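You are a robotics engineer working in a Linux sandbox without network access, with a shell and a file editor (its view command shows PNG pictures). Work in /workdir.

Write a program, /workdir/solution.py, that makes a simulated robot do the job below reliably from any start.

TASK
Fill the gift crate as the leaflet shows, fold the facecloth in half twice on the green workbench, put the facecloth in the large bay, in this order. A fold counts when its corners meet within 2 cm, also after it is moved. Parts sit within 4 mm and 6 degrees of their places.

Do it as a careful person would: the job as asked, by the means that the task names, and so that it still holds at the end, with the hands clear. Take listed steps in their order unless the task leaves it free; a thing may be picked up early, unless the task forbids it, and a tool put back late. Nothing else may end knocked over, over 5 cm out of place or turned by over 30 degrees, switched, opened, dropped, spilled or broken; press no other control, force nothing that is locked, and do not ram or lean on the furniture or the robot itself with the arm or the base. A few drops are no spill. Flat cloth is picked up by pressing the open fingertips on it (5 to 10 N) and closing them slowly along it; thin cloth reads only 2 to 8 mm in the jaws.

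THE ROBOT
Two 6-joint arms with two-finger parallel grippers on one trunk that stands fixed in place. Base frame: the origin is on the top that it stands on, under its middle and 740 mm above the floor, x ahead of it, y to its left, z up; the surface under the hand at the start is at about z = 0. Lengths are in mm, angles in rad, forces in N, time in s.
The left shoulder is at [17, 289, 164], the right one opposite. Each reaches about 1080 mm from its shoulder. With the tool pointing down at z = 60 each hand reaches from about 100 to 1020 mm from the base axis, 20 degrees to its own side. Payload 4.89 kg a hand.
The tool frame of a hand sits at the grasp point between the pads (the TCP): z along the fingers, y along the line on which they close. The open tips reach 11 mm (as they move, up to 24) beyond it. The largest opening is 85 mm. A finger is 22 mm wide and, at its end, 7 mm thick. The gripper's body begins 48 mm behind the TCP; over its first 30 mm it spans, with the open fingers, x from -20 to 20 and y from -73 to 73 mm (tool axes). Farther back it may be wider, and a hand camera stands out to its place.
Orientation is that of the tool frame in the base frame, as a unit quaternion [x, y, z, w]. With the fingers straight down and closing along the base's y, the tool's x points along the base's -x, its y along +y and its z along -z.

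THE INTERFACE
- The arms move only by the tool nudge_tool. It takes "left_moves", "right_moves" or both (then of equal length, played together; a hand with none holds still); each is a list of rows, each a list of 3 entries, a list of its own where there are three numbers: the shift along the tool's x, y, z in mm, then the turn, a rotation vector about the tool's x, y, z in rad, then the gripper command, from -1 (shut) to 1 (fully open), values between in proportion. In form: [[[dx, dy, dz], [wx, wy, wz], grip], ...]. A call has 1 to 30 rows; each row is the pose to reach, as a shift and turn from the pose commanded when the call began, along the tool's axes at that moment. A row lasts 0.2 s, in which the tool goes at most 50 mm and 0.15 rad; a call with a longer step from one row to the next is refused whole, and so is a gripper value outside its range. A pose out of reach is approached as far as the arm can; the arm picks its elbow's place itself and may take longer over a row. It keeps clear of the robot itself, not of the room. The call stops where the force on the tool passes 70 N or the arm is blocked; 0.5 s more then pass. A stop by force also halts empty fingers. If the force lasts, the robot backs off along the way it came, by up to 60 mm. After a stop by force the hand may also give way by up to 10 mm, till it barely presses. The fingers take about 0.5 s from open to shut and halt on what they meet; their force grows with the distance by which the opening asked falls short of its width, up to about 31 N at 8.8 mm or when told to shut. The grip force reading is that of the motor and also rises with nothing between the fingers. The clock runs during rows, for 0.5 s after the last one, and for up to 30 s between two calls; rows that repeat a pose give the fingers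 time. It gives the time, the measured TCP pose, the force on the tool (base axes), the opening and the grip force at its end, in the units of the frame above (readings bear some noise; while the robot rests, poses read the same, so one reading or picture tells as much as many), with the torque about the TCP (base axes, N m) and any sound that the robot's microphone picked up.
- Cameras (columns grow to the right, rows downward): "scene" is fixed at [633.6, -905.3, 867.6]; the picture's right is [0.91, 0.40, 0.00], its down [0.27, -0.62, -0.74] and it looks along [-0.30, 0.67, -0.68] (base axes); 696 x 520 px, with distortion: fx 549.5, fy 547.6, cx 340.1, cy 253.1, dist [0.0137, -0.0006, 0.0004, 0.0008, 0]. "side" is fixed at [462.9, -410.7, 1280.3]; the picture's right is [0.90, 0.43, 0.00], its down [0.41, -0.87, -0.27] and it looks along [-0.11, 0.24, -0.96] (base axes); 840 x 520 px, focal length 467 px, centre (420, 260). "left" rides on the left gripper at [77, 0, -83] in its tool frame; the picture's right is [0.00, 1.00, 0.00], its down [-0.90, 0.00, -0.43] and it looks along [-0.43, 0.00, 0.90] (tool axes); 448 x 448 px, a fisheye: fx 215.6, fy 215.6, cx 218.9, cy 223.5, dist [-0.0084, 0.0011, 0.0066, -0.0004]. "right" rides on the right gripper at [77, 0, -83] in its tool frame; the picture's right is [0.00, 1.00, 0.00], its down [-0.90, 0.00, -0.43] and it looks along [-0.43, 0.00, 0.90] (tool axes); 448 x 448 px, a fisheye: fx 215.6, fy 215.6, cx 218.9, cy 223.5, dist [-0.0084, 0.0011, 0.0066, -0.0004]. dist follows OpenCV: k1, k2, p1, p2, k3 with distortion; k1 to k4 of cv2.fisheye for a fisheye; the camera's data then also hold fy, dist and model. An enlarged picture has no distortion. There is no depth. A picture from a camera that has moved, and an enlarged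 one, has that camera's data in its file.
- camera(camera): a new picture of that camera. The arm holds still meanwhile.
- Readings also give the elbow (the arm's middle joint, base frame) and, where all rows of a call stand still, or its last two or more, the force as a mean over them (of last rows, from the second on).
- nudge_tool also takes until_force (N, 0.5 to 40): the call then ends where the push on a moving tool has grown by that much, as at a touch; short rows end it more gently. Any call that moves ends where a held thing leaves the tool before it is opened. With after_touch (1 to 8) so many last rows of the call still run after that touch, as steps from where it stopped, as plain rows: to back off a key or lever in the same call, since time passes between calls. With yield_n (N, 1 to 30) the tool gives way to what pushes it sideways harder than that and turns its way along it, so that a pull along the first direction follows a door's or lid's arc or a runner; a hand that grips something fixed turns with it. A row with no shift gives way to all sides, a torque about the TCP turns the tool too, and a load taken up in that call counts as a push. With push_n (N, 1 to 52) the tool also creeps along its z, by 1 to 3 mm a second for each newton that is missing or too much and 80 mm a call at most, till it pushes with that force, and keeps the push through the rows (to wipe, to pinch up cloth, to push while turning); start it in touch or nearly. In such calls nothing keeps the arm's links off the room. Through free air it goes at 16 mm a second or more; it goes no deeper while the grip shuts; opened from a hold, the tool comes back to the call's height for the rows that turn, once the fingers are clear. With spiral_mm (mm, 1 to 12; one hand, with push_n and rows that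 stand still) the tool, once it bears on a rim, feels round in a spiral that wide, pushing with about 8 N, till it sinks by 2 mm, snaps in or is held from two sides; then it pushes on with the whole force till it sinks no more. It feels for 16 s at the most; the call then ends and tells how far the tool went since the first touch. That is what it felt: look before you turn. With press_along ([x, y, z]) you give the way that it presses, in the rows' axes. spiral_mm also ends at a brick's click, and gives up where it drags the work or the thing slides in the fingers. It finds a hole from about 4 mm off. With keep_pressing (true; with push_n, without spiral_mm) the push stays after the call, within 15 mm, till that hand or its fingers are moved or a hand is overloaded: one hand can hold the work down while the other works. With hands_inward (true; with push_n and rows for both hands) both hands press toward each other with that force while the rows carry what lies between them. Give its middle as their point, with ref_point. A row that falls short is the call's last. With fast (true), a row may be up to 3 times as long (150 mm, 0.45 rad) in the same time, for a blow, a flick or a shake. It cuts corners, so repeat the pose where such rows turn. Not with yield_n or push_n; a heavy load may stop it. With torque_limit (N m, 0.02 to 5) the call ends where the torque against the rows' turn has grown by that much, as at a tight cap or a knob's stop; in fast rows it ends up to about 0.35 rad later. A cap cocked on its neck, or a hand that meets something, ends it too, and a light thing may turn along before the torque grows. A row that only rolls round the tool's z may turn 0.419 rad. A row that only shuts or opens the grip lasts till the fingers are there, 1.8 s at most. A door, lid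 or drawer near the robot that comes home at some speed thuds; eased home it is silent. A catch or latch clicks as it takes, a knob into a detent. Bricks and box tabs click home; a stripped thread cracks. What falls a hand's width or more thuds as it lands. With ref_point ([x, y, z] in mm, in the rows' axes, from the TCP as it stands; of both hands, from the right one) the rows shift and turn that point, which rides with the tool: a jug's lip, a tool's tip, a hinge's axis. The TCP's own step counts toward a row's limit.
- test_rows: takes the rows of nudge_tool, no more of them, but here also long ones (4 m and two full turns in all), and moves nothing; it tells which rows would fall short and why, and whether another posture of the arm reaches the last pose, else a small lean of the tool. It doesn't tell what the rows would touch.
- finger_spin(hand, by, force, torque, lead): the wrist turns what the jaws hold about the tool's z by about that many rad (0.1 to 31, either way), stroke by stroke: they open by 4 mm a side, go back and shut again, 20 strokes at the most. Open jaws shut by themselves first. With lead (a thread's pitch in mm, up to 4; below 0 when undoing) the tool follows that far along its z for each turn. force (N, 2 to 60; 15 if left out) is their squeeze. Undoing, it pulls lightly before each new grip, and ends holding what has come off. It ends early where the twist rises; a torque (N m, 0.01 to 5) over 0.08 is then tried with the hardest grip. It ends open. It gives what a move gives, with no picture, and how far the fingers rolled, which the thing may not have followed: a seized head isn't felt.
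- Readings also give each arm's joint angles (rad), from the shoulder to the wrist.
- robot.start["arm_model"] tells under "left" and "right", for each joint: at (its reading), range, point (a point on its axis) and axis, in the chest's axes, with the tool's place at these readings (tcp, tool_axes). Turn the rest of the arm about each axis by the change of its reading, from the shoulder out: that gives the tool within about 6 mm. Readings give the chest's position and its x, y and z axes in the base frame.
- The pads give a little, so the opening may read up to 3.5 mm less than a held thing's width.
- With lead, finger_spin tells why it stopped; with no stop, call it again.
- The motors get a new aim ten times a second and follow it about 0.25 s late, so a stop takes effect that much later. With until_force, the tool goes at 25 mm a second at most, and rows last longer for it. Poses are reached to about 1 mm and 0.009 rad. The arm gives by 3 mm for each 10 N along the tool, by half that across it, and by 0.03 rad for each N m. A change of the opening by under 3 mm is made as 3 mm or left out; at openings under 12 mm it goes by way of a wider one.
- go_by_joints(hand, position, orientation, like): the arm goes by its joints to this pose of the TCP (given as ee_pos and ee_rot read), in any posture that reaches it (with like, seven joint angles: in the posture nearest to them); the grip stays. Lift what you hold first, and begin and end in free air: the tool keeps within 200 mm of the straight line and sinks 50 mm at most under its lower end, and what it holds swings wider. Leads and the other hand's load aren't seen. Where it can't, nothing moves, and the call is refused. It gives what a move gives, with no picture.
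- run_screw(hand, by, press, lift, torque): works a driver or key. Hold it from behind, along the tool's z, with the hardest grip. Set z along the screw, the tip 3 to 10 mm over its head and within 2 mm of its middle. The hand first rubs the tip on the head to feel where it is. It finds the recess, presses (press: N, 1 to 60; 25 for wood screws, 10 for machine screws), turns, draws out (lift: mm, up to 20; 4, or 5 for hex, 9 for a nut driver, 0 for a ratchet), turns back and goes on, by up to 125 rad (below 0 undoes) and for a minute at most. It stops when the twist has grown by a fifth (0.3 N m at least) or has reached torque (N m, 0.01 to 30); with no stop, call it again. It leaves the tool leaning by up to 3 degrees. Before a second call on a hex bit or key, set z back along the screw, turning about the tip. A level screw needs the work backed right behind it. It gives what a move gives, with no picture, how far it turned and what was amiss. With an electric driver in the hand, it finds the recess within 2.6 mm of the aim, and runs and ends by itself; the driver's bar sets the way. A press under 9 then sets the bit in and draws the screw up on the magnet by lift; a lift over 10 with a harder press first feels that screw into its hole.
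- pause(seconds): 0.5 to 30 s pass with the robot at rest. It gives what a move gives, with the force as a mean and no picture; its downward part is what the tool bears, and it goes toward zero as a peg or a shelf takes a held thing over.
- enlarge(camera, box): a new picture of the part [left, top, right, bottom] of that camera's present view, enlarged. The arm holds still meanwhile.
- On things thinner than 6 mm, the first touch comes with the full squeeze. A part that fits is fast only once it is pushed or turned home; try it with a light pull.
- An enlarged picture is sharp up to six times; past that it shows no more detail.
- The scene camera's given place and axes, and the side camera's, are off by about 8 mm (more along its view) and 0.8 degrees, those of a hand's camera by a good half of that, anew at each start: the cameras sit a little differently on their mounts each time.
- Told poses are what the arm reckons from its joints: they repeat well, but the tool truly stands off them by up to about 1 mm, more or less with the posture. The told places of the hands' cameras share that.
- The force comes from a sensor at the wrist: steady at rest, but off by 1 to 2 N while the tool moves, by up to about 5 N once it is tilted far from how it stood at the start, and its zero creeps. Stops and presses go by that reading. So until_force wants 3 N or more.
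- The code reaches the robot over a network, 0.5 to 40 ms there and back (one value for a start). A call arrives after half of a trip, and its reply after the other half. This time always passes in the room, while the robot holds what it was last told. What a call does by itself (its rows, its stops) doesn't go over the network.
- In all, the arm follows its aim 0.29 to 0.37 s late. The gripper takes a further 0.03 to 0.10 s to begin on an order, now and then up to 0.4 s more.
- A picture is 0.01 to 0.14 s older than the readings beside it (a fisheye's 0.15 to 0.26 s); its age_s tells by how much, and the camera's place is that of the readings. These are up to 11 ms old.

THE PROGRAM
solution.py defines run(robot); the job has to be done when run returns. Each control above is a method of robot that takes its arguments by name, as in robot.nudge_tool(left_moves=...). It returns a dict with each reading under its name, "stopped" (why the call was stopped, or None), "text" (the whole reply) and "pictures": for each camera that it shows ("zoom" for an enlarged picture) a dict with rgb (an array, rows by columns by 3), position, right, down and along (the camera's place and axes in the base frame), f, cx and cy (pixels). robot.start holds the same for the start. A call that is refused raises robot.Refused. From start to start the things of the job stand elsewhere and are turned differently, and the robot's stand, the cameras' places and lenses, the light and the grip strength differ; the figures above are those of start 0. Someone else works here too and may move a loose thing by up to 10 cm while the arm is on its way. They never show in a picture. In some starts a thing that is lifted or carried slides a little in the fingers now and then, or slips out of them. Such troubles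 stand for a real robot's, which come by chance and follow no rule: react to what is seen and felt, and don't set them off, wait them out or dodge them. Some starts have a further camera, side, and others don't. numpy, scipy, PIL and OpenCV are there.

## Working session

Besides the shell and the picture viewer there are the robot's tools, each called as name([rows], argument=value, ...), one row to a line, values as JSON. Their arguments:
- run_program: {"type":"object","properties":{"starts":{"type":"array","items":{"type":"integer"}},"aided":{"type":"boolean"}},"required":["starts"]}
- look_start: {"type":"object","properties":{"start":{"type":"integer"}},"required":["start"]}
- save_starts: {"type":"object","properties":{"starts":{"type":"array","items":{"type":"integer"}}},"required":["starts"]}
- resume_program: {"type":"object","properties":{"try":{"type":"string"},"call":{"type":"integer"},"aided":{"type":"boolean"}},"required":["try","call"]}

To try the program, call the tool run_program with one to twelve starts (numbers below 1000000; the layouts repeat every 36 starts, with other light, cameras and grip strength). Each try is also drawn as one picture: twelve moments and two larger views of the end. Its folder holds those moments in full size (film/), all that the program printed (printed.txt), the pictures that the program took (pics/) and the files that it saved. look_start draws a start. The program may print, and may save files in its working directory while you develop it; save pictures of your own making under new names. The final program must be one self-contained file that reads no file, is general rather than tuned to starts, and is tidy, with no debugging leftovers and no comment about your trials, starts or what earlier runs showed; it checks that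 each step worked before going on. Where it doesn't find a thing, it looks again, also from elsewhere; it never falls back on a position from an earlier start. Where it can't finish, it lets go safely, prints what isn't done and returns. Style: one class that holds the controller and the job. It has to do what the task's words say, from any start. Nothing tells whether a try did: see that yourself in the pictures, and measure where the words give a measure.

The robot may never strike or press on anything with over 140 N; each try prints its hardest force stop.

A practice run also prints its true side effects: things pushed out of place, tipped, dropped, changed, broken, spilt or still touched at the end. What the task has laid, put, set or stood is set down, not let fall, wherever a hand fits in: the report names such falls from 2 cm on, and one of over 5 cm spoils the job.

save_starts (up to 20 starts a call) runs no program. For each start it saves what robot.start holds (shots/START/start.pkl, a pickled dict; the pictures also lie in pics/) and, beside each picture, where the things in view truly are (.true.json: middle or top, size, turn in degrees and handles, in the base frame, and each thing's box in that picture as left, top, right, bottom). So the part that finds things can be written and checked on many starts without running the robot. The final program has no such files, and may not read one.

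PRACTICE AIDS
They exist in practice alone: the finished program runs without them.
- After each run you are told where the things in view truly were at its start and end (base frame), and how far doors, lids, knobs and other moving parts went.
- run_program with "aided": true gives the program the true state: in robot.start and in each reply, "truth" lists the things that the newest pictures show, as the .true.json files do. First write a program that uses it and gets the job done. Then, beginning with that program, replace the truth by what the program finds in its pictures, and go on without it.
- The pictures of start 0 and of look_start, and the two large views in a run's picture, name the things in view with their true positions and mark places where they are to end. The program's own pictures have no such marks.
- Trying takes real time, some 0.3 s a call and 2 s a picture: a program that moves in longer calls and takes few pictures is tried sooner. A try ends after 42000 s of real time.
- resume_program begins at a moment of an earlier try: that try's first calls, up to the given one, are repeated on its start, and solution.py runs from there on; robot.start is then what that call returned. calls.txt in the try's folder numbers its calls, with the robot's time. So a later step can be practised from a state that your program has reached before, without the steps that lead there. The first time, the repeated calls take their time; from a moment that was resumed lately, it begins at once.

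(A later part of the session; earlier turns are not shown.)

```bash
cd /workdir && cat exp/debug.py exp/c11.py parts/90_job.py && cat tools/sum.py tools/var.py tools/res.py tools/build.sh
```

```text
import pickle, builtins, traceback, time, functools
_f = open('log.txt', 'w') if __name__ != 'solution' else None
def fmt(x):
    if isinstance(x, (np.ndarray, float, np.floating)): return np.round(x, 2).tolist()
    if isinstance(x, dict) and 'place' in x and 'kind' in x:
        return '%s@%s z%s yaw%.1f sup%.2f' % (x['kind'], np.round(x['place'], 1).tolist(), np.round(x['axes'][:, 2], 3).tolist(), np.degrees(np.arctan2(x['axes'][1, 0], x['axes'][0, 0])), x['support'])
    if isinstance(x, (list, tuple)) and len(x) < 8: return [fmt(y) for y in x]
    if isinstance(x, (str, int, bool, type(None), np.bool_)): return x
    return '..'
def log(*a): builtins.print(*[fmt(x) for x in a], file=_f, flush=True)
def print(*a): log('PRINT', *[str(x) for x in a])
class Dbg(Job):
    def __init__(s, robot):
        s.n = 0; s.calls = 0; s.truth = robot.start.get('truth'); s.tag = ''; s.depth = 0; s.stack = []
        super().__init__(robot)
        pickle.dump(robot.start, open('start.pkl', 'wb'))
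    @classmethod
    def resume(cls, robot):
        import base64, zlib
        s = cls.__new__(cls); s.__dict__.update(pickle.loads(zlib.decompress(base64.b64decode(STATE))))
        s.robot = robot; s.n = 0; s.truth = robot.start.get('truth'); s.tag = ''; s.depth = 0; s.stack = []
        s.now.update(robot.start)
        return s
    def call(s, name, **a):
        r = super().call(name, **a); s.calls += 1
        if r.get('truth'): s.truth = r['truth']
        if r['stopped']: log('  ' * s.depth, 'STOP', s.calls, r['stopped'][r['stopped'].find(':') + 1:][:50], *[x for h in HANDS if h + '_moves' in a for x in (s.pose(h), r[h + '_force'])])
        for l in r['text'].split('\n'):
            if 'reach' in l and name == 'nudge_tool': log('SHORT', s.calls, l[:260], s.pose('left'), s.pose('right'))
            if 'sound' in l or 'hear' in l or 'thud' in l: log('SOUND', s.calls, l)
        return r
    def th(s, name):
        T = (s.truth['things'] if isinstance(s.truth, dict) else s.truth) or []
        return [t for t in T if name in t['name']]
    def look(s, hand, points=None, margin=0.0):
        v = super().look(hand, points, margin); s.n += 1
        v['id'] = s.n
        pickle.dump(dict(v, truth=s.truth, mount=dict(s.mount), gain=dict(s.gain), call=s.calls, tag=s.tag or '/'.join(s.stack), things=dict(s.things), held={h: s.held[h] and dict(s.held[h]) for h in HANDS}, seated=list(s.seated), now={k: x for k, x in s.now.items() if k not in ('pictures', 'truth')}), open('v%03d.pkl' % s.n, 'wb'))
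        return v
    def note(s, name, thing):
        if thing and not (s.stack and s.stack[-1] in ('make_room', 'slide_leaflet')):
            T = sorted(s.th(thing['kind']), key=lambda t: np.linalg.norm(np.array(t['centre']) - thing['place']))[:1]
            log('  ' * s.depth, 'note v%d' % s.n, name, thing, *['TRUE %s yaw %s tilt %s' % (t['centre'], t.get('yaw'), t.get('tilt')) for t in T])
        super().note(name, thing)
    def note_carried(s, hand, thing):
        T = sorted(s.th(thing['kind']), key=lambda t: np.linalg.norm(np.array(t['centre']) - thing['place']))[:1]
        log('  ' * s.depth, 'carried v%d' % s.n, thing, 'moved', thing['place'] - s.carried(hand)['place'], 'gap', s.opening(hand), *['TRUE %s yaw %s tilt %s' % (t['centre'], t.get('yaw'), t.get('tilt')) for t in T])
        super().note_carried(hand, thing)
    def set_gap(s, hands, gap, rows=1, **o):
        r = super().set_gap(hands, gap, rows, **o)
        if gap > 0 and getattr(s, 'snaps', 0) and rows > 2: s.snap('open')
        if gap == 0: log('  ' * s.depth, 'shut', *[x for h in ([hands] if isinstance(hands, str) else hands) for x in (s.pose(h), s.opening(h), r[h + '_force'])])
        return r
    def show(s, h, *a): log(s.calls, s.now['time_s'], *a, h, s.pose(h), s.now[h + '_force'], s.opening(h), s.now[h + '_grip_force'])
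    def save(s):
        pickle.dump({k: ({a: x for a, x in v.items() if a not in ('pictures', 'truth')} if k == 'now' else v) for k, v in s.__dict__.items() if k not in ('robot', 'start', 'n', 'calls', 'truth', 'tag', 'depth', 'stack')}, open('state%03d.pkl' % s.calls, 'wb'))
def traced(name):
    f = getattr(Job, name)
    def g(s, *a, **k):
        log('  ' * s.depth + '>', name, 'call', s.calls, 't', s.now['time_s'], *a, *([s.pose(a[0]), s.now[a[0] + '_torque']] if name in ('lower', 'rub') else [])); s.depth += 1; s.stack.append(name)
        if s.depth == 1: s.save()
        try:
            r = f(s, *a, **k)
            if r is not None: log('  ' * s.depth + '=', r)
            return r
        finally: s.depth -= 1; s.stack.pop()
    setattr(Dbg, name, g)
for _n in 'overview calibrate measure_leaflet survey make_room slide_leaflet fill pick take hand_over seat lower rub withdraw in_place find_crate_again'.split():
    if hasattr(Job, _n): traced(_n)

class Cl(Dbg):
    k = 0
    def snap(s, tag, half=230):
        if not s.snaps: return
        c = np.mean([s.tool(h)[0] for h in HANDS if h == 'left' or not s.parked(h)], axis=0); c[2] = max(c[2] - 110, 20); half = s.half
        v = s.as_view(s.scene, 'scene'); p = s.project(v, c); r = half * v['f'][0] / np.linalg.norm(c - v['place'])
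        box = [int(max(p[0] - r, 0)), int(max(p[1] - r, 0)), int(min(p[0] + r, 695)), int(min(p[1] + r, 519))]
        r = s.call('enlarge', camera='scene', box=box); s.k += 1
        cv2.imwrite('snap%02d_%s.jpg' % (s.k, tag), np.asarray(r['pictures']['zoom']['rgb'])[:, :, ::-1]); s.cl('snap ' + tag)
    def cl(s, tag):
        for t in s.th('facecloth'): log('CLOTH', tag, 'v%d' % s.n, 'call', s.calls, 't', s.now['time_s'], str(np.array(t['own_corners']).astype(int).tolist()).replace(' ', ''), t['lies_open'], t['top_z'])
        for t in s.th('leaflet'):
            if getattr(s, 'leaf', t['centre']) != t['centre']: log('LEAFLET MOVED', s.leaf, t['centre'])
            s.leaf = t['centre']
    def lead(s, stances, step=22.0):
        super().lead(stances, step); log('  lead', s.calls, *[x for h in stances[0] for x in (s.pose(h), s.now[h + '_force'], s.opening(h))])
        if s.gap['left'] == 0: s.snap('lead')
    def pinch(s, low):
        super().pinch(low); s.snap('pinch')
    def work_jaws(s, hands, *a):
        super().work_jaws(hands, *a); log('  jaws', s.calls, *[x for h in hands for x in (s.pose(h), s.now[h + '_force'], s.opening(h))]); s.snap('jaws')
    def see_cloth(s, *a, **k):
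        o = super().see_cloth(*a, **k); s.cl('see'); s.save(); return o
    def report(s, *a): log('REPORT', *a); s.cl('report')
    snaps = False; half = 230
    def quad(s, o):
        idx, fill = s.rectangle(o); P = o[idx]; s.area = cv2.contourArea(o[:, :2].astype(np.float32)) / 9e4; s.filled = fill
        log('RECT', P[:, :2].round(), np.linalg.norm(P - np.roll(P, -1, 0), axis=1), fill, s.area); return P
    def towards(s, Q, way): return np.roll(Q, -np.argmax([(Q[i] + Q[(i + 1) % 4]) @ way for i in range(4)]), 0)
    def begin(s, robot):
        s.scene = dict(robot.start['pictures']['scene'], rgb=np.zeros((2, 2, 3), np.uint8))
        s.prepare(); s.seated = list(STEPS); s.note('crate', s.things['crate']); s.park('right'); s.choose_places(); log('LANE', s.lane, s.lane)
    def flatten(s):
        s.half = 260
        for n in range(5):
            s.stand_by(); o = s.see_cloth(); Q = s.quad(o); idx = s.rectangle(o)[0]
            k = np.argmin([(Q[i] + Q[(i + 1) % 4]) @ s.heading(s.lane[2]) for i in range(4)]); idx = np.roll(idx, -k); R = o[idx]
            tips = [s.tip(o, i) for i in idx[:2]]; L = np.linalg.norm(R[1] - R[0]); hem = o[(idx[0] + np.arange((idx[1] - idx[0]) % len(o))) % len(o)]
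            log('HEM', L, [t['merit'] for t in tips], np.abs((hem - R[0]) @ np.cross(UP, s.unit(R[1] - R[0]))).max())
            if s.area > 0.68 and L > 288 and min(t['merit'] for t in tips) > -0.4:
                st = s.plan_first_fold(R)
                if st: log('STAGE flat'); return R, st
                log('PRINT no plan 1')
            log('STAGE spread')
            try: s.spread(o)
            except RuntimeError as e:
                log('PRINT', str(e)); H = [h for h in HANDS if s.gap[h] == 0]
                if H: s.set_gap(H, 50); s.rise(H)
        raise RuntimeError('not flat')
    def fold1(s, R, st):
        s.half = 190; log('STAGE fold1', R[:2]); s.fold(st, P['gap1'], 30.0); s.cloth = s.by_edge(s.lane, 0.0, 150.0)
        s.stand_by(); log('STAGE strip'); return s.quad(s.see_cloth(200, 8))
    def fold2(s, Q):
        s.half = 150
        R = s.towards(Q, -s.heading(s.lane[2])); st = s.plan_second_fold(R)
        if not st: raise RuntimeError('no plan for fold 2')
        log('TILT', *[st[-1][h][3:5] @ s.heading(s.lane[2])[:2] for h in HANDS]); s.fold(st, P['gap2'], 44.0); s.cloth = s.by_edge(s.lane, 0.0, 100.0); s.stand_by(); log('STAGE packet'); return s.quad(s.see_cloth(130, 15))
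    def away(s, Q):
        s.half = 130
        s.put_away(s.towards(Q, s.heading(s.strip[2]))); log('STAGE bay'); return s.quad(s.see_cloth(130, 20))

def run(robot):
    s = Cl(robot)
    try:
        s.begin(robot); key = tuple(s.things['crate']['place'][:2]); P.update(min(VARIANTS, key=lambda v: np.hypot(v[0] - key[0], v[1] - key[1]))[2]); log('PARAM', str(P))
        R, st = s.flatten(); s.snaps = True
        s.fold2(s.fold1(R, st))
    except Exception: log(traceback.format_exc())
    log('END', s.calls, s.now['time_s'])

    # ------------------------------------------------------------------ the job

    def prepare(self):
        """Set the cameras right and learn where everything is."""
        for hand in HANDS:
            self.balance(self.as_view(self.start["pictures"][hand], hand))
        self.right_arms()
        self.overview()
        self.calibrate("left")
        self.measure_leaflet("left")
        self.park("left")
        self.calibrate("right")

    def fill_crate(self):
        self.survey()
        home = self.things["leaflet"]["place"]
        self.make_room(self.loose())
        for step in STEPS:
            self.fill(step)
        shift = (home - self.things["leaflet"]["place"]) * [1.0, 1.0, 0.0]
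        if np.linalg.norm(shift) > 20.0:
            self.slide_leaflet(shift)
# sum.py runprefix : terse cloth summary
import sys,re,json,glob,itertools,numpy as np
for run in sorted(glob.glob('/workdir/runs/%s*'%sys.argv[1]),key=lambda r:int(r.split('start')[1].split('_')[0])):
    out=[run.split('start')[1]+':']; stage=None; a=float(sys.argv[2]) if len(sys.argv)>2 else 0; L=open(run+'/log.txt').read().split('\n'); order=None; areas=[]
    for i,l in enumerate(L):
        if l.startswith('LANE'): a=json.loads(re.findall(r'\[.*?\]',l)[1])[2]
        if l.startswith('STAGE'): stage=l.split()[1]
        if l.startswith('RECT') and stage in (None,'spread','flat'): out.append(l.split()[-1])
        if l.startswith('PRINT') or 'Error' in l and not l.startswith(' ') or 'MOVED' in l or l.startswith('SOUND'): out.append('!'+l[:70])
        if l.startswith('TILT'): out.append(l)
        if l.startswith('END'): out.append('t'+l.split()[2])
        if l.startswith('CLOTH see') and stage in ('strip','packet','bay'):
            K=np.array(json.loads(re.search(r'\[\[.*\]\]',l).group(0)),float); ac=np.array([np.cos(a),np.sin(a),0]); al=-np.array([-np.sin(a),np.cos(a),0])
            if stage=='bay': al,ac=np.array([1.,0,0]),np.array([0,1.,0])
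            r=L[i+1] if L[i+1].startswith('RECT') else ''; sides=re.findall(r'\[[^\[\]]*\]',r)[-1:] ; sides=' '.join('%d'%x for x in json.loads(sides[0])) if sides else ''
            if stage=='strip':
                o=np.argsort(K@al); n=sorted(o[:2],key=lambda k:K[k,2]); f=sorted(o[2:],key=lambda k:K[k,2]); order=[f[1],f[0],n[0],n[1]]
                d=[K[n[1]]-K[n[0]],K[f[1]]-K[f[0]]]
                out.append('\n   strip T-B left(%d,%d) right(%d,%d) [%s]'%(-d[0]@al,-d[0]@ac,-d[1]@al,-d[1]@ac,sides))
            else:
                o=order if order is not None else np.argsort(K[:,2]); D=K[o]-K[o[0]]
                out.append('| %s %s MAX %d [%s]'%(stage,' '.join('(%d,%d)'%(-d@al,-d@ac) for d in D[1:]),max(np.hypot(*(p-q)[:2]) for p,q in itertools.combinations(K,2)),sides))
    print(*out)
# var.py "start:k=v,k=v" ...  -> exp/state.py
import sys; sys.path.insert(0,'/workdir/tools')
from truth import truth
V=[]
for a in sys.argv[1:]:
    s,_,kv=a.partition(':'); c=truth(int(s)%36)['pine gift crate'][0]['centre']
    V.append((c[0],c[1],{k:float(v) for k,v in (x.split('=') for x in kv.split(',') if x)}))
open('/workdir/exp/state.py','w').write('\nVARIANTS = %r\n'%V)
# res.py run statecall [resumecall]  -> exp/state.py
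import sys,pickle,zlib,base64,os,numpy as np
sys.path.insert(0,'/workdir/tools')
from truth import start
run='/workdir/runs/'+sys.argv[1]; st=pickle.load(open(run+'/state%03d.pkl'%int(sys.argv[2]),'rb'))
s0=pickle.load(open(run+'/start.pkl','rb')) if os.path.exists(run+'/start.pkl') else start(int(run.split('start')[1].split('_')[0]))
st['start']={'arm_model':s0['arm_model'],'pictures':{h:dict(s0['pictures'][h],rgb=np.zeros((448,448,3),np.uint8)) for h in ('left','right')}}
st['calls']=int(sys.argv[-1])
open('/workdir/exp/state.py','w').write('\nSTATE = %r\n'%base64.b64encode(zlib.compress(pickle.dumps(st))).decode())
#!/bin/bash
# build.sh [experiment [state]]  -> solution.py
cd /workdir
if [ -n "$1" ]; then cat $(ls parts/*.py | grep -v 99_run) exp/debug.py ${2:+exp/state.py} exp/$1.py > solution.py; else cat parts/*.py > solution.py; fi
python3 -m py_compile solution.py && wc -l solution.py; date
```

```bash
cd /workdir && cat parts/20_camera.py parts/30_scene.py
```

```text
    # ------------------------------------------------------------------ cameras

    def lens_in_tool(self, hand):
        """The told place and axes of a hand's camera in its tool frame."""
        place, axes = self.tool(hand)
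        view = self.as_view(self.start["pictures"][hand], hand)
        return axes.T @ (view["place"] - place), axes.T @ view["axes"]

    @staticmethod
    def as_view(picture, camera):
        axes = Rotation.from_matrix(np.array([picture["right"], picture["down"], picture["along"]]).T).as_matrix()
        return {"rgb": np.asarray(picture["rgb"]), "camera": camera, "axes": axes,
                "place": np.array(picture["position"], float), "model": picture.get("model"),
                "f": np.array([picture["f"], picture.get("fy", picture["f"])]),
                "middle": np.array([picture["cx"], picture["cy"]]) - 0.5, "dist": picture.get("dist")}

    def eye(self, view):
        """Place and axes of a view's camera, with what is known of its mount's error."""
        mount = self.mount.get(view["camera"], np.zeros(6))
        return view["place"] + view["axes"] @ mount[:3], view["axes"] @ self.turn(mount[3:])

    def project(self, view, points):
        """Pixels of points; those behind the camera come to lie far outside the picture."""
        place, axes = self.eye(view)
        local = (np.asarray(points, float) - place) @ axes
        depth = np.maximum(local[..., 2:], 1e-3)
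        flat = local[..., :2] / depth
        if view["model"] == "fisheye":
            radius = np.maximum(np.linalg.norm(flat, axis=-1, keepdims=True), 1e-9)
            angle = np.arctan(radius)
            flat = flat / radius * angle * np.polyval([*view["dist"][::-1], 1.0], angle**2)
        return np.clip(view["middle"] + view["f"] * flat, -1e4, 1e4)

    def rays(self, view, pixels):
        flat = (np.asarray(pixels, float) - view["middle"]) / view["f"]
        if view["model"] == "fisheye":
            radius = np.maximum(np.linalg.norm(flat, axis=-1, keepdims=True), 1e-9)
            angle = radius / np.polyval([*view["dist"][::-1], 1.0], radius**2)
            flat = flat / radius * np.tan(np.minimum(angle, 1.5))
        return np.concatenate([flat, np.ones_like(flat[..., :1])], axis=-1) @ self.eye(view)[1].T

    def on_level(self, view, pixels, z):
        """Where the rays of these pixels meet the level z."""
        place, rays = self.eye(view)[0], self.rays(view, pixels)
        return place + rays * ((z - place[2]) / np.minimum(rays[..., 2:], -1e-3))

    @staticmethod
    def sample(image, pixels, outside=0.0):
        """Bilinear values of an image at any array of pixels."""
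        flat = np.asarray(pixels, np.float32).reshape(-1, 2)
        padded = np.zeros((-(-len(flat) // 1024) * 1024, 2), np.float32)
        padded[:len(flat)] = flat
        values = cv2.remap(image, padded.reshape(-1, 1024, 2), None, cv2.INTER_LINEAR, borderValue=(outside,) * 4)
        return values.reshape((-1,) + image.shape[2:])[:len(flat)].reshape(np.shape(pixels)[:-1] + image.shape[2:])

    def look(self, hand, points=None, margin=0.0):
        """A picture of a hand's camera: the whole view, or enlarged to these points and a margin round them."""
        if points is None:
            view = self.as_view(self.call("camera", camera=hand)["pictures"][hand], hand)
        else:
            view = self.as_view(self.call("enlarge", camera=hand, box=self.box_round(hand, points, margin))
                                ["pictures"]["zoom"], hand)
        view["tool"], view["gap"] = self.tool(hand), self.opening(hand)
        return view

    def lens_view(self, hand, place, axes):
        """What is known of a hand camera's view, were the tool to stand there."""
        return dict(self.as_view(self.start["pictures"][hand], hand), place=place + axes @ self.lens[hand][0],
                    axes=axes @ self.lens[hand][1], tool=(place, axes), gap=self.gap[hand])

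    def box_round(self, hand, points, margin):
        lens = self.lens_view(hand, *self.tool(hand))
        place, axes = self.eye(lens)
        around = np.atleast_2d(points)[:, None, :] + margin * np.r_[np.eye(3), -np.eye(3)]
        local = (around.reshape(-1, 3) - place) @ axes
        flat = local[:, :2] / np.maximum(local[:, 2:], 1.0)
        half = np.clip(np.ptp(flat, axis=0).max() / 2, 0.14, 1.1)
        middle = np.clip((flat.min(axis=0) + flat.max(axis=0)) / 2, half - [1.3, 1.5], [1.3, 1.5] - half)
        corners = np.array([[*(middle + half * np.array(signs)), 1.0] for signs in itertools.product((-1, 1), repeat=2)])
        pixels = self.project(lens, place + corners @ axes.T)
        box = [pixels[:2, 0].max(), pixels[::2, 1].max(), pixels[2:, 0].min(), pixels[1::2, 1].min()]
        return [int(np.clip(round(value), 0, lens["rgb"].shape[0])) for value in box]

    def over(self, hand, point, height, yaw=0.0, pitch=0.0):
        """The pose with the camera this high over a point; a pitch turns the camera towards straight down."""
        pose = self.at(point, height, yaw, self.lean_to(-self.heading(yaw), pitch))
        return self.shifted(pose, -self.axes(pose) @ self.lens[hand][0])

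    def vantage(self, hand, eyes, points, yaws=None, beside=()):
        """A pose with the camera at one of the eyes that sees the points and keeps clear, also of these poses of the other arm."""
        points, best = np.atleast_2d(points), (-np.inf, None)
        for rank, eye in enumerate(np.asarray(eyes, float)):
            sight = self.unit(points.mean(axis=0) - eye)
            lean = self.lean_to(sight, np.arccos(-sight[2])) if yaws is None else (0.0, 0.0)
            for yaw in np.arange(0.0, 2 * np.pi, np.pi / 4) if yaws is None else yaws:
                pose = self.at(eye, None, yaw, lean)
                pose = self.unwound(hand, self.shifted(pose, -self.axes(pose) @ self.lens[hand][0]))
                room = self.clearance(hand, pose)
                if room > 5.0:
                    room = min([room] + [self.arms_apart({hand: pose, self.other(hand): other}) - 20.0 for other in beside])
                    seen = self.visible(self.lens_view(hand, pose[:3], self.axes(pose)), points).mean()
                    merit = min(room, 35.0) + 80.0 * seen - 2.0 * abs(pose[5] - self.pose(hand)[5]) - abs(self.twist(hand, pose)) - 3.0 * rank
                    if room > 5.0 and merit > best[0]:
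                        best = (merit, pose)
        return best[1]

    def look_from(self, hand, eyes, points, margin, yaws=None):
        """An enlarged view of points from one of the eyes, as a list: empty if the hand can't get to any."""
        pose = self.vantage(hand, eyes, points, yaws)
        if pose is None:
            return []
        try:
            self.travel(hand, pose, gap=FULL_GAP)
        except RuntimeError:
            return []
        return [self.look(hand, points, margin)]

    # ------------------------------------------------------------------ knowing the scene

    def surface(self, kind):
        """Points all over a thing, in its own frame."""
        def grid(*spans):
            return np.array(list(itertools.product(*spans)))

        if kind == "crate":
            points = grid(np.linspace(-1.0, 1.0, 43), np.linspace(-1.0, 1.0, 44), (10.0, 25.0, CRATE_RIM)) * [*CRATE_HALF[:2], 1.0]
            return points[np.any(np.abs(points[:, :2]) > np.array(CRATE_HALF[:2]) - 7.0, axis=1)]
        if kind == "leaflet":
            return np.array([[x, y, z] for x, z in np.linspace(*LEAFLET_FACE, 21) for y in np.linspace(-LEAFLET_HALF, LEAFLET_HALF, 29)])
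        if kind in DIVIDERS:
            length, thickness, height = DIVIDERS[kind]
            return grid(np.linspace(-length, length, int(length / 3)), (-thickness, thickness), np.linspace(-height, height, 5))
        radius, shoulder, neck, cap_radius, height = BOTTLES[kind]
        levels = np.linspace(0.0, height, 14)
        return self.rings(zip(levels - height / 2, np.interp(levels, (shoulder, neck), (radius, cap_radius))))[::2]

    def note(self, name, thing):
        """Remember where a thing is, or with None that it is there no more."""
        if thing is None:
            self.things.pop(name, None)
            self.obstacles.pop(name, None)
            return
        self.things[name] = thing
        self.obstacles[name] = self.placed(thing, self.surface(thing["kind"]))
        if name == "crate":
            for step in self.seated:
                self.obstacles[step] = self.placed(self.goal(step), self.surface(step[0]))

    def goal(self, step, lift=0.0):
        """A part at its place in the crate, or so much above it."""
        kind, x, y, yaw = step
        half_height = DIVIDERS[kind][2] if kind in DIVIDERS else BOTTLES[kind][4] / 2
        crate = self.things["crate"]
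        return self.thing(kind, self.placed(crate, [x, y, CRATE_FLOOR + half_height + lift]), crate["axes"] @ self.turn(UP * yaw))

    @staticmethod
    def patch(middle, half_x, half_y):
        return np.array([[x, y, 0.0] for x in (-half_x, 0.0, half_x) for y in (-half_y, 0.0, half_y)]) + middle

    def levelled(self, thing):
        """A crate or leaflet set flat on the bench."""
        return dict(thing, place=thing["place"] * [1.0, 1.0, 0.0], axes=self.turn(UP * self.bearing(thing["axes"][:, 0])))

    def rim(self):
        return self.placed(self.things["crate"], self.patch(UP * CRATE_RIM, *CRATE_HALF[:2]))

    def widen_bench(self, view):
        """Add what a view shows of the green top to the known outline of the bench."""
        green = cv2.morphologyEx((self.shade(view, "bench") > 0.5).astype(np.uint8), cv2.MORPH_OPEN, np.ones((5, 5)))
        for contour in sorted(cv2.findContours(green, cv2.RETR_EXTERNAL, cv2.CHAIN_APPROX_SIMPLE)[0], key=cv2.contourArea)[-1:]:
            points = self.on_level(view, contour[:, 0], 0.0)[:, :2]
            points = np.r_[self.bench, points[np.abs(points).max(axis=1) < 900.0]].astype(np.float32)
            self.bench = cv2.convexHull(points)[:, 0]

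    def bench_room(self, points):
        """How far the outermost of these points lies inside the edge of the bench."""
        return min(cv2.pointPolygonTest(self.bench, point[:2], True) for point in np.atleast_2d(points).tolist())

    def overview(self):
        """Find crate and leaflet from high above, from one place after another."""
        for hand, eye in (("left", (490.0, 120.0)), ("left", (600.0, -20.0)), ("right", (520.0, -250.0)), ("left", (450.0, 300.0))):
            pose = self.pose(hand)
            self.go(hand, self.at(pose, max(pose[2], 430.0), pose[5]))
            self.travel(hand, self.over(hand, eye, 540.0, 0.0, 0.3), gap=FULL_GAP)
            view = self.look(hand)
            self.balance(view)
            self.widen_bench(view)
            for name, find in (("crate", self.find_crate), ("leaflet", self.find_leaflet)):
                if name not in self.things:
                    thing = find([view])
                    self.note(name, thing if thing["support"] > 0.45 else None)
            if "crate" in self.things and "leaflet" in self.things:
                return
        raise RuntimeError("the crate and the leaflet were not both found")

    def find_crate_again(self, hand):
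        eyes = [self.things["crate"]["place"] + [30.0, y, 560.0] for y in (0.0, -80.0, 80.0)]
        for view in self.look_from(hand, eyes, self.rim(), 170.0):
            crate = self.find_crate([view])
            if crate["support"] > 0.45:
                self.note("crate", crate)
                return
        self.note("crate", None)
        self.overview()

    def calibrate(self, hand):
        """Find how a hand's camera truly sits, from views of the crate that all have to agree."""
        side = 1.0 if hand == "left" else -1.0
        for _ in range(3):
            views = []
            for x, y, z, yaw in ((-30.0, 150.0, 470.0, 0.2), (70.0, -110.0, 430.0, -1.4), (20.0, 0.0, 270.0, -2.9),
                                 (10.0, 30.0, 260.0, -1.5), (0.0, 0.0, 265.0, 0.1), (10.0, 40.0, 330.0, 1.2)):
                eyes = [self.things["crate"]["place"] + [x + out, side * y, z + rise] for rise in (0.0, 50.0) for out in (0.0, 50.0)]
                views += self.look_from(hand, eyes, self.rim(), 25.0, [side * yaw, side * yaw * 0.8])
            self.mount[hand] = np.zeros(6)
            crate = self.fit(self.levelled(self.things["crate"]), views, 20.0, SLACK_LEVEL, calibrate=hand)
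            if len(views) > 3 and min(self.fit(crate, [view], 1.5, SLACK_LEVEL)["support"] for view in views) > 0.5:
                self.note("crate", crate)
                return
            self.mount[hand] = np.zeros(6)
            self.find_crate_again(hand)
        raise RuntimeError(f"the {hand} camera could not be checked against the crate")

    def measure_leaflet(self, hand):
        for reach in (20.0, None):
            leaflet = self.things["leaflet"]
            eyes = [self.placed(leaflet, [x, y, 560.0]) for x in (260.0, 340.0) for y in (0.0, 100.0, -100.0)]
            views = self.look_from(hand, eyes, self.corners(leaflet), 25.0 if reach else 130.0)
            leaflet = self.fit(leaflet, views, reach, SLACK_COARSE) if reach or not views else self.find_leaflet(views)
            if leaflet["support"] > 0.5:
                self.note("leaflet", self.levelled(self.fit(self.levelled(leaflet), views, 12.0, SLACK_LEVEL)))
                return

    def survey(self, everywhere=False):
        """Find the parts that are still loose: on the right of the crate, or all over the bench."""
        crate = self.things["crate"]["place"]
        right = self.patch([470.0, crate[1] - 330.0, 20.0], 290.0, 230.0)
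        stations = [("right", right, (360.0, -60.0)), ("right", right, (610.0, 70.0)), ("right", right, (560.0, -130.0))]
        if everywhere:
            middle = self.patch([500.0, crate[1], 20.0], 260.0, 260.0)
            stations += [("right", right, (420.0, 90.0)), ("right", middle, (460.0, -100.0)), ("left", middle, (620.0, 30.0)),
                         ("left", middle, (450.0, 130.0))]
        views = []
        for hand, points, (x, y) in stations:
            eyes = [[x + out, points[4, 1] + y - aside, z] for z in (540.0, 480.0) for aside in (0.0, 80.0) for out in (0.0, -60.0)]
            views += self.look_from(hand, eyes, points, 20.0)
        for view in views:
            self.widen_bench(view)
        for name in self.loose():
            self.note(name, None)
        wanted = [step[0] for step in STEPS if step not in self.seated]
        found = [self.find_bottle(kind, views) for kind in wanted if kind in BOTTLES]
        if any(kind in DIVIDERS for kind in wanted):
            found += [thing for thing in self.find_dividers(views)
                      if not any(self.inside(self.goal(step), thing["place"], 8.0) for step in self.seated)]
        for number, thing in enumerate(found):
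            if thing and thing["kind"] in wanted:
                wanted.remove(thing["kind"])
                self.note(f"{thing['kind']} {number}", self.settled(thing, views, 8.0))
        if wanted and not everywhere:
            self.survey(everywhere=True)

    def loose(self, kind=None):
        return [name for name, thing in self.things.items()
                if name not in ("crate", "leaflet") and kind in (None, thing["kind"])]
```

```bash
cd /workdir && cat parts/35_parts.py
```

```text
    # ------------------------------------------------------------------ taking parts

    def grips(self, thing):
        """The ways to hold a part: place and axes of the tool in the part's frame, its width there, a merit."""
        kind, (x, y, z), ways = thing["kind"], np.eye(3), []
        if kind in DIVIDERS:
            length, thickness, height = DIVIDERS[kind]
            for sign in (1.0, -1.0):
                for along in (0.0, 50.0, -50.0, 92.0, -92.0) if kind == "long" else (0.0,):
                    ways.append((along * x + sign * (height - 22.0) * z, -sign * z, y, 2 * thickness, -abs(along) / 4))
                if kind == "long":
                    ways += [(along * x + sign * (thickness + 0.4) * y, -sign * y, x, 11.0, -15.0) for along in (75.0, -75.0)]
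                else:
                    ways.append((-sign * (thickness - 0.7) * y, -sign * y, x, 2 * length, -15.0))
                    ways.append((sign * (length - 20.0) * x, -sign * x, y, 2 * thickness, -15.0))
        else:
            radius, _, neck, cap_radius, height = BOTTLES[kind]
            for angle in np.arange(0.0, np.pi, np.pi / 8):
                across, tips = self.heading(angle), (height / 2 - min(height - neck - 0.5, 17.0)) * z
                ways += [(tips, -self.turn(swing * across) @ z, across, 2 * cap_radius, -20.0 * abs(swing)) for swing in (0.0, 0.4, -0.4)]
                ways.append(((18.0 - height / 2) * z, z, self.heading(angle), 2 * radius, -15.0))
            down = self.unit(-thing["axes"][2] * [1.0, 1.0, 0.0] + [1e-6, 0.0, 0.0])
            for foot, swing in itertools.product((0.25, 0.15, 0.4), (0.0, 0.3, -0.3)):
                way = self.turn(swing * z) @ down
                ways.append(((foot - 0.5) * height * z + 8.0 * way, way, np.cross(z, way), 2 * radius,
                             -15.0 - 20.0 * abs(foot - 0.25) - 10.0 * abs(swing)))
        return [{"place": tips - self.tip_reach(width) * way, "axes": np.c_[np.cross(sign * across, way), sign * across, way],
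                 "width": width, "merit": merit} for tips, way, across, width, merit in ways for sign in (1.0, -1.0)]

    def grip_pose(self, hand, thing, grip):
        return self.pose_of(hand, self.placed(thing, grip["place"]), thing["axes"] @ grip["axes"])

    def backed(self, pose, distance):
        return self.shifted(pose, -distance * self.axes(pose)[:, 2])

    def plan_pick(self, name, hands=HANDS[::-1]):
        """The best hand, grip and opening for a loose part, and how much room they leave."""
        thing, best = self.things[name], {"room": -1000.0, "merit": -np.inf}
        for hand, grip in itertools.product(hands, self.grips(thing)):
            pose = self.grip_pose(hand, thing, grip)
            ease = (grip["merit"] - 10.0 * np.linalg.norm(pose[3:5]) - 1.5 * abs(self.twist(hand, pose))
                    - np.linalg.norm(pose[:3] - self.base(hand)) / 50.0
                    - 8.0 * sum(np.abs((pose - other) * [1, 1, 1, 100, 100, 50]).max() < 25.0 for other in self.tried))
            if np.linalg.norm(pose[3:5]) > 0.75 or ease + 43.0 < best["merit"]:
                continue
            for spare in (24.0, 12.0):
                room = min(self.clearance(hand, self.backed(pose, back), grip["width"] + spare, (name,)) for back in (0.0, 40.0, 85.0))
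                merit = ease + 3.0 * min(room, 8.0) + 0.3 * min(room, 30.0) + 0.4 * spare
                if merit > best["merit"]:
                    best = dict(grip, hand=hand, pose=pose, gap=grip["width"] + spare, room=room, merit=merit)
                if room > 8.0 or room < -100.0:
                    break
        return best

    def pick(self, kind):
        """Look closely at a loose part of this kind, take it and lift it. Gives the hand that holds it."""
        if not self.loose(kind):
            self.survey()
        if not self.loose(kind):
            raise RuntimeError(f"the {NAMES[kind]} was not found")
        name = max(self.loose(kind), key=lambda name: self.plan_pick(name)["merit"])
        self.make_room([name])
        plan, thing = self.plan_pick(name), self.things[name]
        if plan["room"] < -2.0:
            self.note(name, None)
            raise RuntimeError(f"there is no room to take the {NAMES[kind]}")
        hand = plan["hand"]
        pose = plan["pose"]
        self.tried.append(pose)
        level = 310.0 if kind == "long" else 250.0
        eyes = [np.r_[thing["place"][:2], level + rise] for rise in (0.0, 60.0)]
        views = self.look_from(hand, eyes, self.corners(thing), 35.0, [pose[5], pose[5] + 1.57, pose[5] - 1.57])
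        for last in (False, True):
            if last:
                self.travel(hand, self.backed(self.grip_pose(hand, thing, plan), 85.0), gap=plan["gap"])
                views.append(self.look(hand, self.corners(thing), 30.0))
            if views:
                thing = self.settled(thing, views, 8.0 if last else 12.0)
                if self.fit(thing, views[-1:], 4.0, SLACK_NEAR)["support"] < 0.45:
                    self.note(name, None)
                    self.survey()
                    raise RuntimeError(f"the {NAMES[kind]} is no longer where it was seen")
                self.note(name, thing)
        pose = self.grip_pose(hand, thing, plan)
        self.take(hand, thing, plan, pose)
        self.note(name, None)
        self.go(hand, self.shifted(self.pose(hand), UP * 25.0), step=8.0)
        self.go(hand, self.shifted(self.pose(hand), UP * 85.0), step=25.0)
        self.check_hold(hand)
        return hand

    def take(self, hand, thing, grip, pose):
        """Close in on a thing and shut the fingers on it."""
        self.go(hand, self.backed(pose, grip.get("depth", 34.0)), step=25.0)
        if self.corners(thing)[:, 2].max() < 35.0 and thing["kind"] in DIVIDERS:
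            self.move(hand, self.backed(pose, -8.0), step=2.5, until_force=4.0)
            self.back_off(hand, 0.5)
            missed = np.linalg.norm(self.pose(hand)[:3] - pose[:3]) > 6.0
        else:
            missed = not self.move(hand, pose, step=5.0, until_force=5.0) and np.linalg.norm(self.pose(hand)[:3] - pose[:3]) > 5.0
        if missed:
            raise RuntimeError(f"the fingers met something on their way to the {NAMES[thing['kind']]}")
        self.set_gap(hand, max(grip["width"] - 4.0, 0.0), rows=3)
        self.set_gap(hand, 0.0)
        if not grip["width"] - 4.5 < self.opening(hand) < grip["width"] + 3.0 or self.opening(hand) < 1.0:
            self.set_gap(hand, grip["gap"])
            raise RuntimeError(f"the fingers did not get the {NAMES[thing['kind']]}")
        place, axes = self.tool(hand)
        squared = self.turn(np.cross(axes.T @ thing["axes"] @ grip["axes"][:, 1], [0.0, 1.0, 0.0])) @ axes.T @ thing["axes"]
        pinch = (self.placed(thing, grip["place"]) - place) @ axes * [1.0, 0.0, 1.0]
        self.held[hand] = dict(self.thing(thing["kind"], pinch - squared @ grip["place"], squared), width=self.opening(hand))

    def back_off(self, hand, distance):
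        """From a touch, back along the tool till it presses no more, and that much farther."""
        pressing = max(-np.dot(self.now[hand + "_force"], self.tool(hand)[1][:, 2]), 0.0)
        self.move(hand, self.backed(self.pose(hand), distance + min(0.03 * pressing, 1.0)))

    def check_hold(self, hand):
        held = self.held[hand]
        if self.opening(hand) < max(held["width"] - 8.0, min(0.4 * held["width"], 1.2)):
            self.held[hand] = None
            raise RuntimeError(f"the {NAMES[held['kind']]} slipped out of the fingers")

    def carried(self, hand, pose=None):
        """The held thing in the base frame, with the tool where it is or at a pose."""
        place, axes = self.tool(hand) if pose is None else (pose[:3], self.axes(pose))
        held = self.held[hand]
        return dict(held, place=place + axes @ held["place"], axes=axes @ held["axes"])

    def note_carried(self, hand, thing):
        place, axes = self.tool(hand)
        self.held[hand].update(place=(thing["place"] - place) @ axes, axes=axes.T @ thing["axes"])

    def holding_pose(self, hand, place, axes):
        """The pose of the tool that brings its held thing to this place and these axes."""
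        tool_axes = axes @ self.held[hand]["axes"].T
        return self.pose_of(hand, place - tool_axes @ self.held[hand]["place"], tool_axes)

    def let_go(self, hand, spare=14.0, back=70.0):
        self.gap[hand] = max(self.opening(hand) - 2.0, 0.0)
        self.set_gap(hand, min(self.opening(hand) + spare, FULL_GAP), rows=3)
        self.held[hand] = None
        self.go(hand, self.backed(self.pose(hand), back), step=18.0)

    # ------------------------------------------------------------------ turning a part upright

    def plan_hand_over(self, giver):
        """Poses of both hands at which the other one can take the held part by its top."""
        taker, held, best = self.other(giver), self.held[giver], {"merit": -np.inf}
        grips = [grip for grip in self.grips(held) if grip["merit"] == 0.0]
        across = held["axes"].T[:, 1]
        if held["kind"] in BOTTLES:
            grips = sorted(grips, key=lambda grip: -abs(grip["axes"][:, 1] @ across))[:2]
        middle = self.things["crate"]["place"][1]
        leans = [(0.0, 0.0)] + [self.lean_to(self.heading(way), angle) for angle in (0.5, 0.8, 1.2, 1.57) for way in np.arange(8) * np.pi / 4]
        for grip, lean, yaw, x in itertools.product(grips, leans, np.arange(8) * np.pi / 4, (560.0, 480.0)):
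            taking = self.unwound(taker, self.at([x, middle - 40.0, 300.0], None, yaw, lean))
            axes = self.axes(taking) @ grip["axes"].T
            giving = self.holding_pose(giver, taking[:3] - axes @ grip["place"], axes)
            ease = -sum(8.0 * (pose[3:5] @ pose[3:5]) + 2.0 * abs(self.twist(hand, pose))
                        for hand, pose in ((giver, giving), (taker, taking)))
            if ease + 40.0 < best["merit"]:
                continue
            room = min(self.clearance(giver, giving), self.clearance(taker, taking), self.clearance(taker, self.backed(taking, 90.0)))
            if room > 15.0:
                room = min(room, self.arms_apart({giver: giving, taker: taking}, 40.0, fingers=False))
                if room > 5.0 and min(room, 40.0) + ease > best["merit"]:
                    best = dict(grip, merit=min(room, 40.0) + ease, giving=giving, gap=grip["width"] + 30.0)
        return best

    def hand_over(self, giver):
        """Pass a part that was taken lying to the other hand, which takes it by its top."""
        taker, plan = self.other(giver), self.plan_hand_over(giver)
        if "giving" not in plan:
            raise RuntimeError("the hands cannot reach each other")
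        self.park(taker)
        self.travel(giver, plan["giving"])
        self.check_hold(giver)
        self.travel(taker, self.backed(self.grip_pose(taker, self.carried(giver), plan), 110.0), gap=plan["gap"])
        self.fit_carried(giver, [self.look(hand, self.corners(self.carried(giver)), 25.0) for hand in HANDS])
        thing = self.carried(giver)
        self.take(taker, thing, plan, self.grip_pose(taker, thing, plan))
        self.let_go(giver, 20.0, 90.0)
        self.check_hold(taker)
        self.park(giver)
        return taker

    # ------------------------------------------------------------------ seating parts

    def seating_pose(self, hand, step, way, lift=0.0):
        """The pose that holds the part at its place, or so much above it, in one of its alike ways round."""
        goal, held = self.goal(step, lift), self.held[hand]
        if step[0] in BOTTLES:
            across = self.bearing(held["axes"][1])
            axes = goal["axes"] @ self.turn(UP * ((0.0, np.pi, 0.5, np.pi - 0.5)[way] - across))
        else:
            axes = goal["axes"] @ np.diag([(1, 1, 1), (-1, -1, 1), (1, -1, -1), (-1, 1, -1)][way])
        return self.holding_pose(hand, goal["place"], axes)

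    def plan_seating(self, hand, step):
        """The best way round for the held part; None if this hold allows none."""
        best = (-np.inf, None)
        for way in range(4):
            pose = self.seating_pose(hand, step, way)
            room = min(self.clearance(hand, self.shifted(pose, UP * lift), self.opening(hand) + 12.0, load=False) for lift in (0.0, 60.0, 120.0))
            merit = min(room, 6.0) - 2.0 * abs(self.twist(hand, pose)) - 3.0 * (way > 1)
            if room > 0.5 and np.linalg.norm(pose[3:5]) < 0.8 and merit > best[0]:
                best = (merit, way)
        return best[1]

    def post_watcher(self, hand, step, way):
        """Bring the other hand to where its camera sees the crate and the part over it from the side."""
        watcher, place = self.other(hand), self.goal(step, 30.0)["place"]
        side = 1.0 if watcher == "left" else -1.0
        eyes = [place + 290.0 * self.heading(side * angle) + UP * height for height in (220.0, 290.0) for angle in (0.9, 1.15, 0.65, 1.45)]
        beside = [self.seating_pose(hand, step, way, lift) for lift in (0.0, 70.0, 150.0)]
        pose = self.vantage(watcher, eyes, np.r_[self.rim(), [place + UP * 60.0] * 6], beside=beside)
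        if pose is None:
            raise RuntimeError("there is no place to watch the crate from")
        if np.abs((self.pose(watcher) - pose) * [1, 1, 1, 100, 100, 100]).max() > 5.0:
            self.travel(watcher, pose, gap=FULL_GAP)

    def aligned_views(self, hand, points):
        """Close views of both hands on these points, the other hand's made to agree with this one's on the crate."""
        lookers = (hand, self.other(hand))
        wide = [self.look(looker, self.rim(), 15.0) for looker in lookers]
        crates = [self.fit(self.things["crate"], [view], 10.0, SLACK_COARSE) for view in wide]
        if min(crate["support"] for crate in crates) < 0.5:
            crates[1] = self.find_crate(wide[1:])
            crates[0] = self.fit(crates[1], wide[:1], 10.0, SLACK_COARSE)
            if min(crate["support"] for crate in crates) < 0.4:
                self.go(hand, self.shifted(self.pose(hand), UP * 100.0))
                self.park(hand)
                self.find_crate_again(self.other(hand))
                raise RuntimeError("the crate is no longer where it was seen")
        self.note("crate", crates[0])
        views = [self.look(looker, points, 12.0 + np.ptp(points, axis=0).max() / 14) for looker in lookers]
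        swing = crates[0]["axes"] @ crates[1]["axes"].T
        shift = crates[0]["place"] - swing @ crates[1]["place"]
        views[1].update(place=shift + swing @ views[1]["place"], axes=swing @ views[1]["axes"],
                        tool=(shift + swing @ views[1]["tool"][0], swing @ views[1]["tool"][1]))
        return views

    def fit_carried(self, hand, views):
        """Find the held part in views. Between the pads it can only slide and swing."""
        thing, (place, axes) = self.carried(hand), self.tool(hand)
        slack = (8.0, 3.0, 8.0, 0.001, 0.2, 0.01 if thing["kind"] == "long" else 0.001)
        fits = [self.fit(thing, views, 6.0, slack, frame=axes)]
        if fits[0]["support"] < 0.7:
            for sag, swing in itertools.product((0.0, 9.0), (0.0, 0.15, -0.15, 0.35, -0.35)):
                swung = self.turn(swing * axes[:, 1])
                guess = dict(thing, place=place + swung @ (thing["place"] - place) - sag * UP, axes=swung @ thing["axes"])
                fits.append(self.fit(guess, views, 12.0, slack, frame=axes))
        thing = max(fits, key=lambda thing: thing["support"] + 0.05 * (thing is fits[0]))
        thing = self.fit(self.slid(thing, views), views, 3.0, slack, frame=axes)
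        if thing["support"] > 0.3:
            self.note_carried(hand, thing)
        return thing["support"] > 0.3

    def measure_carried(self, hand):
        """See how the held part stands to the crate."""
        self.check_hold(hand)
        if not self.fit_carried(hand, self.aligned_views(hand, self.corners(self.carried(hand)))):
            raise RuntimeError(f"the {NAMES[self.held[hand]['kind']]} cannot be made out in the fingers")

    def seat(self, hand, step, way):
        """Line the held part up over its place, lower it to the crate's floor and let go."""
        kind, low = step[0], CRATE_RIM - CRATE_FLOOR + 4.0
        self.post_watcher(hand, step, way)
        self.travel(hand, self.seating_pose(hand, step, way, 100.0 if kind in BOTTLES else 62.0))
        self.measure_carried(hand)
        for attempt in range(4):
            for _ in range(3):
                goal = self.seating_pose(hand, step, way, low)
                self.go(hand, self.at(goal, max(goal[2] + 3.0, self.pose(hand)[2] - 5.0), goal[5], goal[3:5]), goal, step=15.0)
                if kind in BOTTLES and not attempt:
                    break
                self.go_exactly(hand, goal)
                self.measure_carried(hand)
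                goal = self.seating_pose(hand, step, way, low)
                if np.abs(self.corners(self.carried(hand, goal)) - self.corners(self.carried(hand))).max() < 2.0:
                    break
            self.go_exactly(hand, goal)
            if self.lower(hand, step, way):
                break
            self.withdraw(hand, step, way)
        else:
            raise RuntimeError(f"the {NAMES[kind]} does not go into its place")
        self.let_go(hand, 12.0, 100.0)

    def lower(self, hand, step, way):
        """Lower the part, a divider feeling for its slots; True if it reaches the crate's floor."""
        floor, across = self.seating_pose(hand, step, way)[2], self.tool(hand)[1][:, 1]
        unloaded = across @ self.now[hand + "_torque"]

        def sink(level, force, step):
            pose = self.pose(hand)
            return self.move(hand, self.at(pose, level, pose[5], pose[3:5]), step=step, until_force=force)

        for radius in (1.5, 1.5, 2.0, 2.0, 2.5, None) if step[0] in DIVIDERS else ():
            free = sink(floor + SLOT_TOP - CRATE_FLOOR - 4.5, 3.5, 1.2)
            if free and abs(across @ self.now[hand + "_torque"] - unloaded) < 0.12:
                break
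            if radius is None:
                return False
            self.rub(hand, radius, 0.0 if free else 1.2, radius / 100.0 * (step[0] == "long"))
        sink(floor - 5.0, 6.0, 2.5)
        return self.pose(hand)[2] < floor + 2.5

    def rub(self, hand, radius, press, swing):
        """Press lightly and go round, then to and fro about the vertical: what finds its slot drops in and stays."""
        pose = self.shifted(self.pose(hand), -press * UP)
        path = [self.shifted(pose, radius * min(1.0, angle / 4.0 + 0.2) * self.heading(angle)) for angle in np.linspace(0.0, 10.0, 16)]
        path += [pose + [0.0, 0.0, 0.0, 0.0, 0.0, swing * np.sin(angle)] for angle in np.linspace(0.0, 2 * np.pi, 11 if swing else 1)]
        self.move(hand, *path, pose)

    def withdraw(self, hand, step, way):
        """Set a part level that has not gone home, so that it does not jam, and lift it out."""
        self.measure_carried(hand)
        levels = np.sort(self.corners(self.carried(hand))[:, 2])
        lift = levels[3] - CRATE_FLOOR if step[0] in DIVIDERS else 0.0
        level, pose = self.seating_pose(hand, step, way, lift), self.pose(hand)
        self.go(hand, self.at(pose, max(level[2], pose[2]), pose[5], level[3:5]), step=4.0)
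        pose = self.pose(hand)
        self.go(hand, self.at(pose, self.seating_pose(hand, step, way, CRATE_RIM + 5.0)[2], pose[5], pose[3:5]), step=8.0)
        self.measure_carried(hand)

    def in_place(self, hand, step):
        """Whether a part that has been let go is seen at its place."""
        goal = dict(self.goal(step), **{"hidden below": CRATE_RIM - 2.0})
        views = self.aligned_views(hand, self.corners(goal))
        goal.update(self.goal(step))
        thing = self.fit(goal, views, 5.0, SLACK_NEAR)
        top = UP * (goal["place"][2] - CRATE_FLOOR - self.things["crate"]["place"][2])
        return thing["support"] > 0.3 and np.abs(self.placed(thing, top) - self.placed(goal, top)).max() < 3.5

    def fill(self, step):
        """Get one part into its place."""
        self.tried = []
        for _ in range(6):
            try:
                hand = next((hand for hand in HANDS if self.held[hand]), None) or self.pick(step[0])
                if self.plan_seating(hand, step) is None:
                    hand = self.hand_over(hand)
                way = self.plan_seating(hand, step)
                if way is None:
                    raise RuntimeError(f"the {NAMES[step[0]]} cannot be held over its place")
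                self.seat(hand, step, way)
                if not self.in_place(hand, step):
                    raise RuntimeError(f"the {NAMES[step[0]]} is not seen in its place")
                self.seated.append(step)
                self.note("crate", self.things["crate"])
                return
            except RuntimeError as trouble:
                self.recover(trouble)
        raise RuntimeError(f"the {NAMES[step[0]]} is not in its place")

    def recover(self, trouble):
        """After a step that went wrong: see what the hands still hold, and lift them clear."""
        print("Trying again:", trouble)
        for hand in HANDS:
            try:
                if self.held[hand]:
                    self.check_hold(hand)
            except RuntimeError:
                pass
            pose = self.pose(hand)
            if pose[2] < 170.0:
                self.move(hand, self.backed(pose, 40.0), self.at(self.backed(pose, 40.0), 200.0, pose[5], pose[3:5]), step=20.0)

    # ------------------------------------------------------------------ the leaflet

    def make_room(self, names):
        """Slide the leaflet aside if it stands in the way of an arm that has to take these parts."""
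        leaflet, cloud = self.things["leaflet"], self.obstacles["leaflet"]
        rooms = [self.plan_pick(name)["room"] for name in names]
        self.note("leaflet", None)
        plans = [self.plan_pick(name) for name in names] if min(rooms, default=9.0) < 8.0 else []
        self.note("leaflet", leaflet)
        if not any(room < min(plan["room"], 8.0) - 2.0 for room, plan in zip(rooms, plans)):
            return
        arms = np.concatenate([self.arm_spheres(plan["hand"], self.backed(plan["pose"], back), plan["gap"])
                               for plan in plans if "pose" in plan for back in (0.0, 85.0)])
        for shift in sorted(itertools.product((0.0, -25.0, 25.0), np.arange(30.0, 200.0, 20.0), [0.0]), key=np.linalg.norm):
            if (cdist(arms[:, :3], cloud + shift) - arms[:, 3:]).min() > 14.0 and self.leaflet_fits(np.array(shift)):
                if self.slide_leaflet(np.array(shift)):
                    return

    def leaflet_fits(self, shift):
        """Whether the leaflet's foot meets nothing on its way."""
        leaflet = self.things["leaflet"]
        others = np.concatenate([cloud for name, cloud in self.obstacles.items() if name != "leaflet"])

        def apart(share):
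            local = (others[others[:, 2] < 45.0] - leaflet["place"] - share * shift) @ leaflet["axes"]
            return (np.abs(local[:, :2]) - [LEAFLET_FACE[0][0], LEAFLET_HALF]).max(axis=1).min()

        return min(apart(share) for share in (0.25, 0.5, 0.75, 1.0)) > min(apart(0.0) - 2.0, 10.0)

    def slide_leaflet(self, shift):
        """Take the leaflet by its top edge and slide it over the bench. False if neither hand can."""
        leaflet, best = self.things["leaflet"], (-np.inf, None)
        (front, foot), (back, top) = LEAFLET_FACE
        down = self.unit([front - back, 0.0, foot - top])
        normal = np.cross(down, [0.0, 1.0, 0.0])
        for hand, y, swing, sign in itertools.product(HANDS, np.arange(-180.0, 181.0, 45.0), (0.0, 0.5, -0.5), (1.0, -1.0)):
            way = self.turn(swing * normal) @ down
            grip = {"place": np.array([back, y, top]) + 24.0 * down - 24.0 * way, "axes": np.c_[np.cross(sign * normal, way), sign * normal, way]}
            pose = self.grip_pose(hand, leaflet, grip)
            rooms = [self.clearance(hand, self.backed(pose, distance), only_arm=True) for distance in (0.0, 80.0)]
            self.note("leaflet", dict(leaflet, place=leaflet["place"] + shift))
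            rooms += [self.clearance(hand, self.backed(self.shifted(pose, shift), distance), only_arm=True) for distance in (0.0, 80.0)]
            self.note("leaflet", leaflet)
            merit = (min(*rooms, 22.0) - abs(y) / 60.0 - 4.0 * abs(swing) - abs(self.twist(hand, pose))
                     - max(np.linalg.norm(pose[:3] - self.base(hand)) - 450.0, 0.0) / 50.0)
            if min(rooms) > 8.0 and merit > best[0]:
                best = (merit, (hand, pose))
        if best[1] is None:
            return False
        hand, pose = best[1]
        self.travel(hand, self.backed(pose, 80.0), gap=50.0)
        self.go(hand, pose, step=15.0)
        self.set_gap(hand, 0.0, rows=6)
        pose = self.pose(hand)
        self.move(hand, self.shifted(pose, UP * 1.5), self.shifted(pose, shift + UP * 1.5), self.shifted(pose, shift), step=10.0)
        self.note("leaflet", dict(leaflet, place=leaflet["place"] + self.pose(hand)[:3] * [1, 1, 0] - pose[:3] * [1, 1, 0]))
        self.set_gap(hand, 40.0, rows=3)
        self.go(hand, self.backed(self.pose(hand), 80.0), step=20.0)
        self.measure_leaflet(hand)
        return True
```

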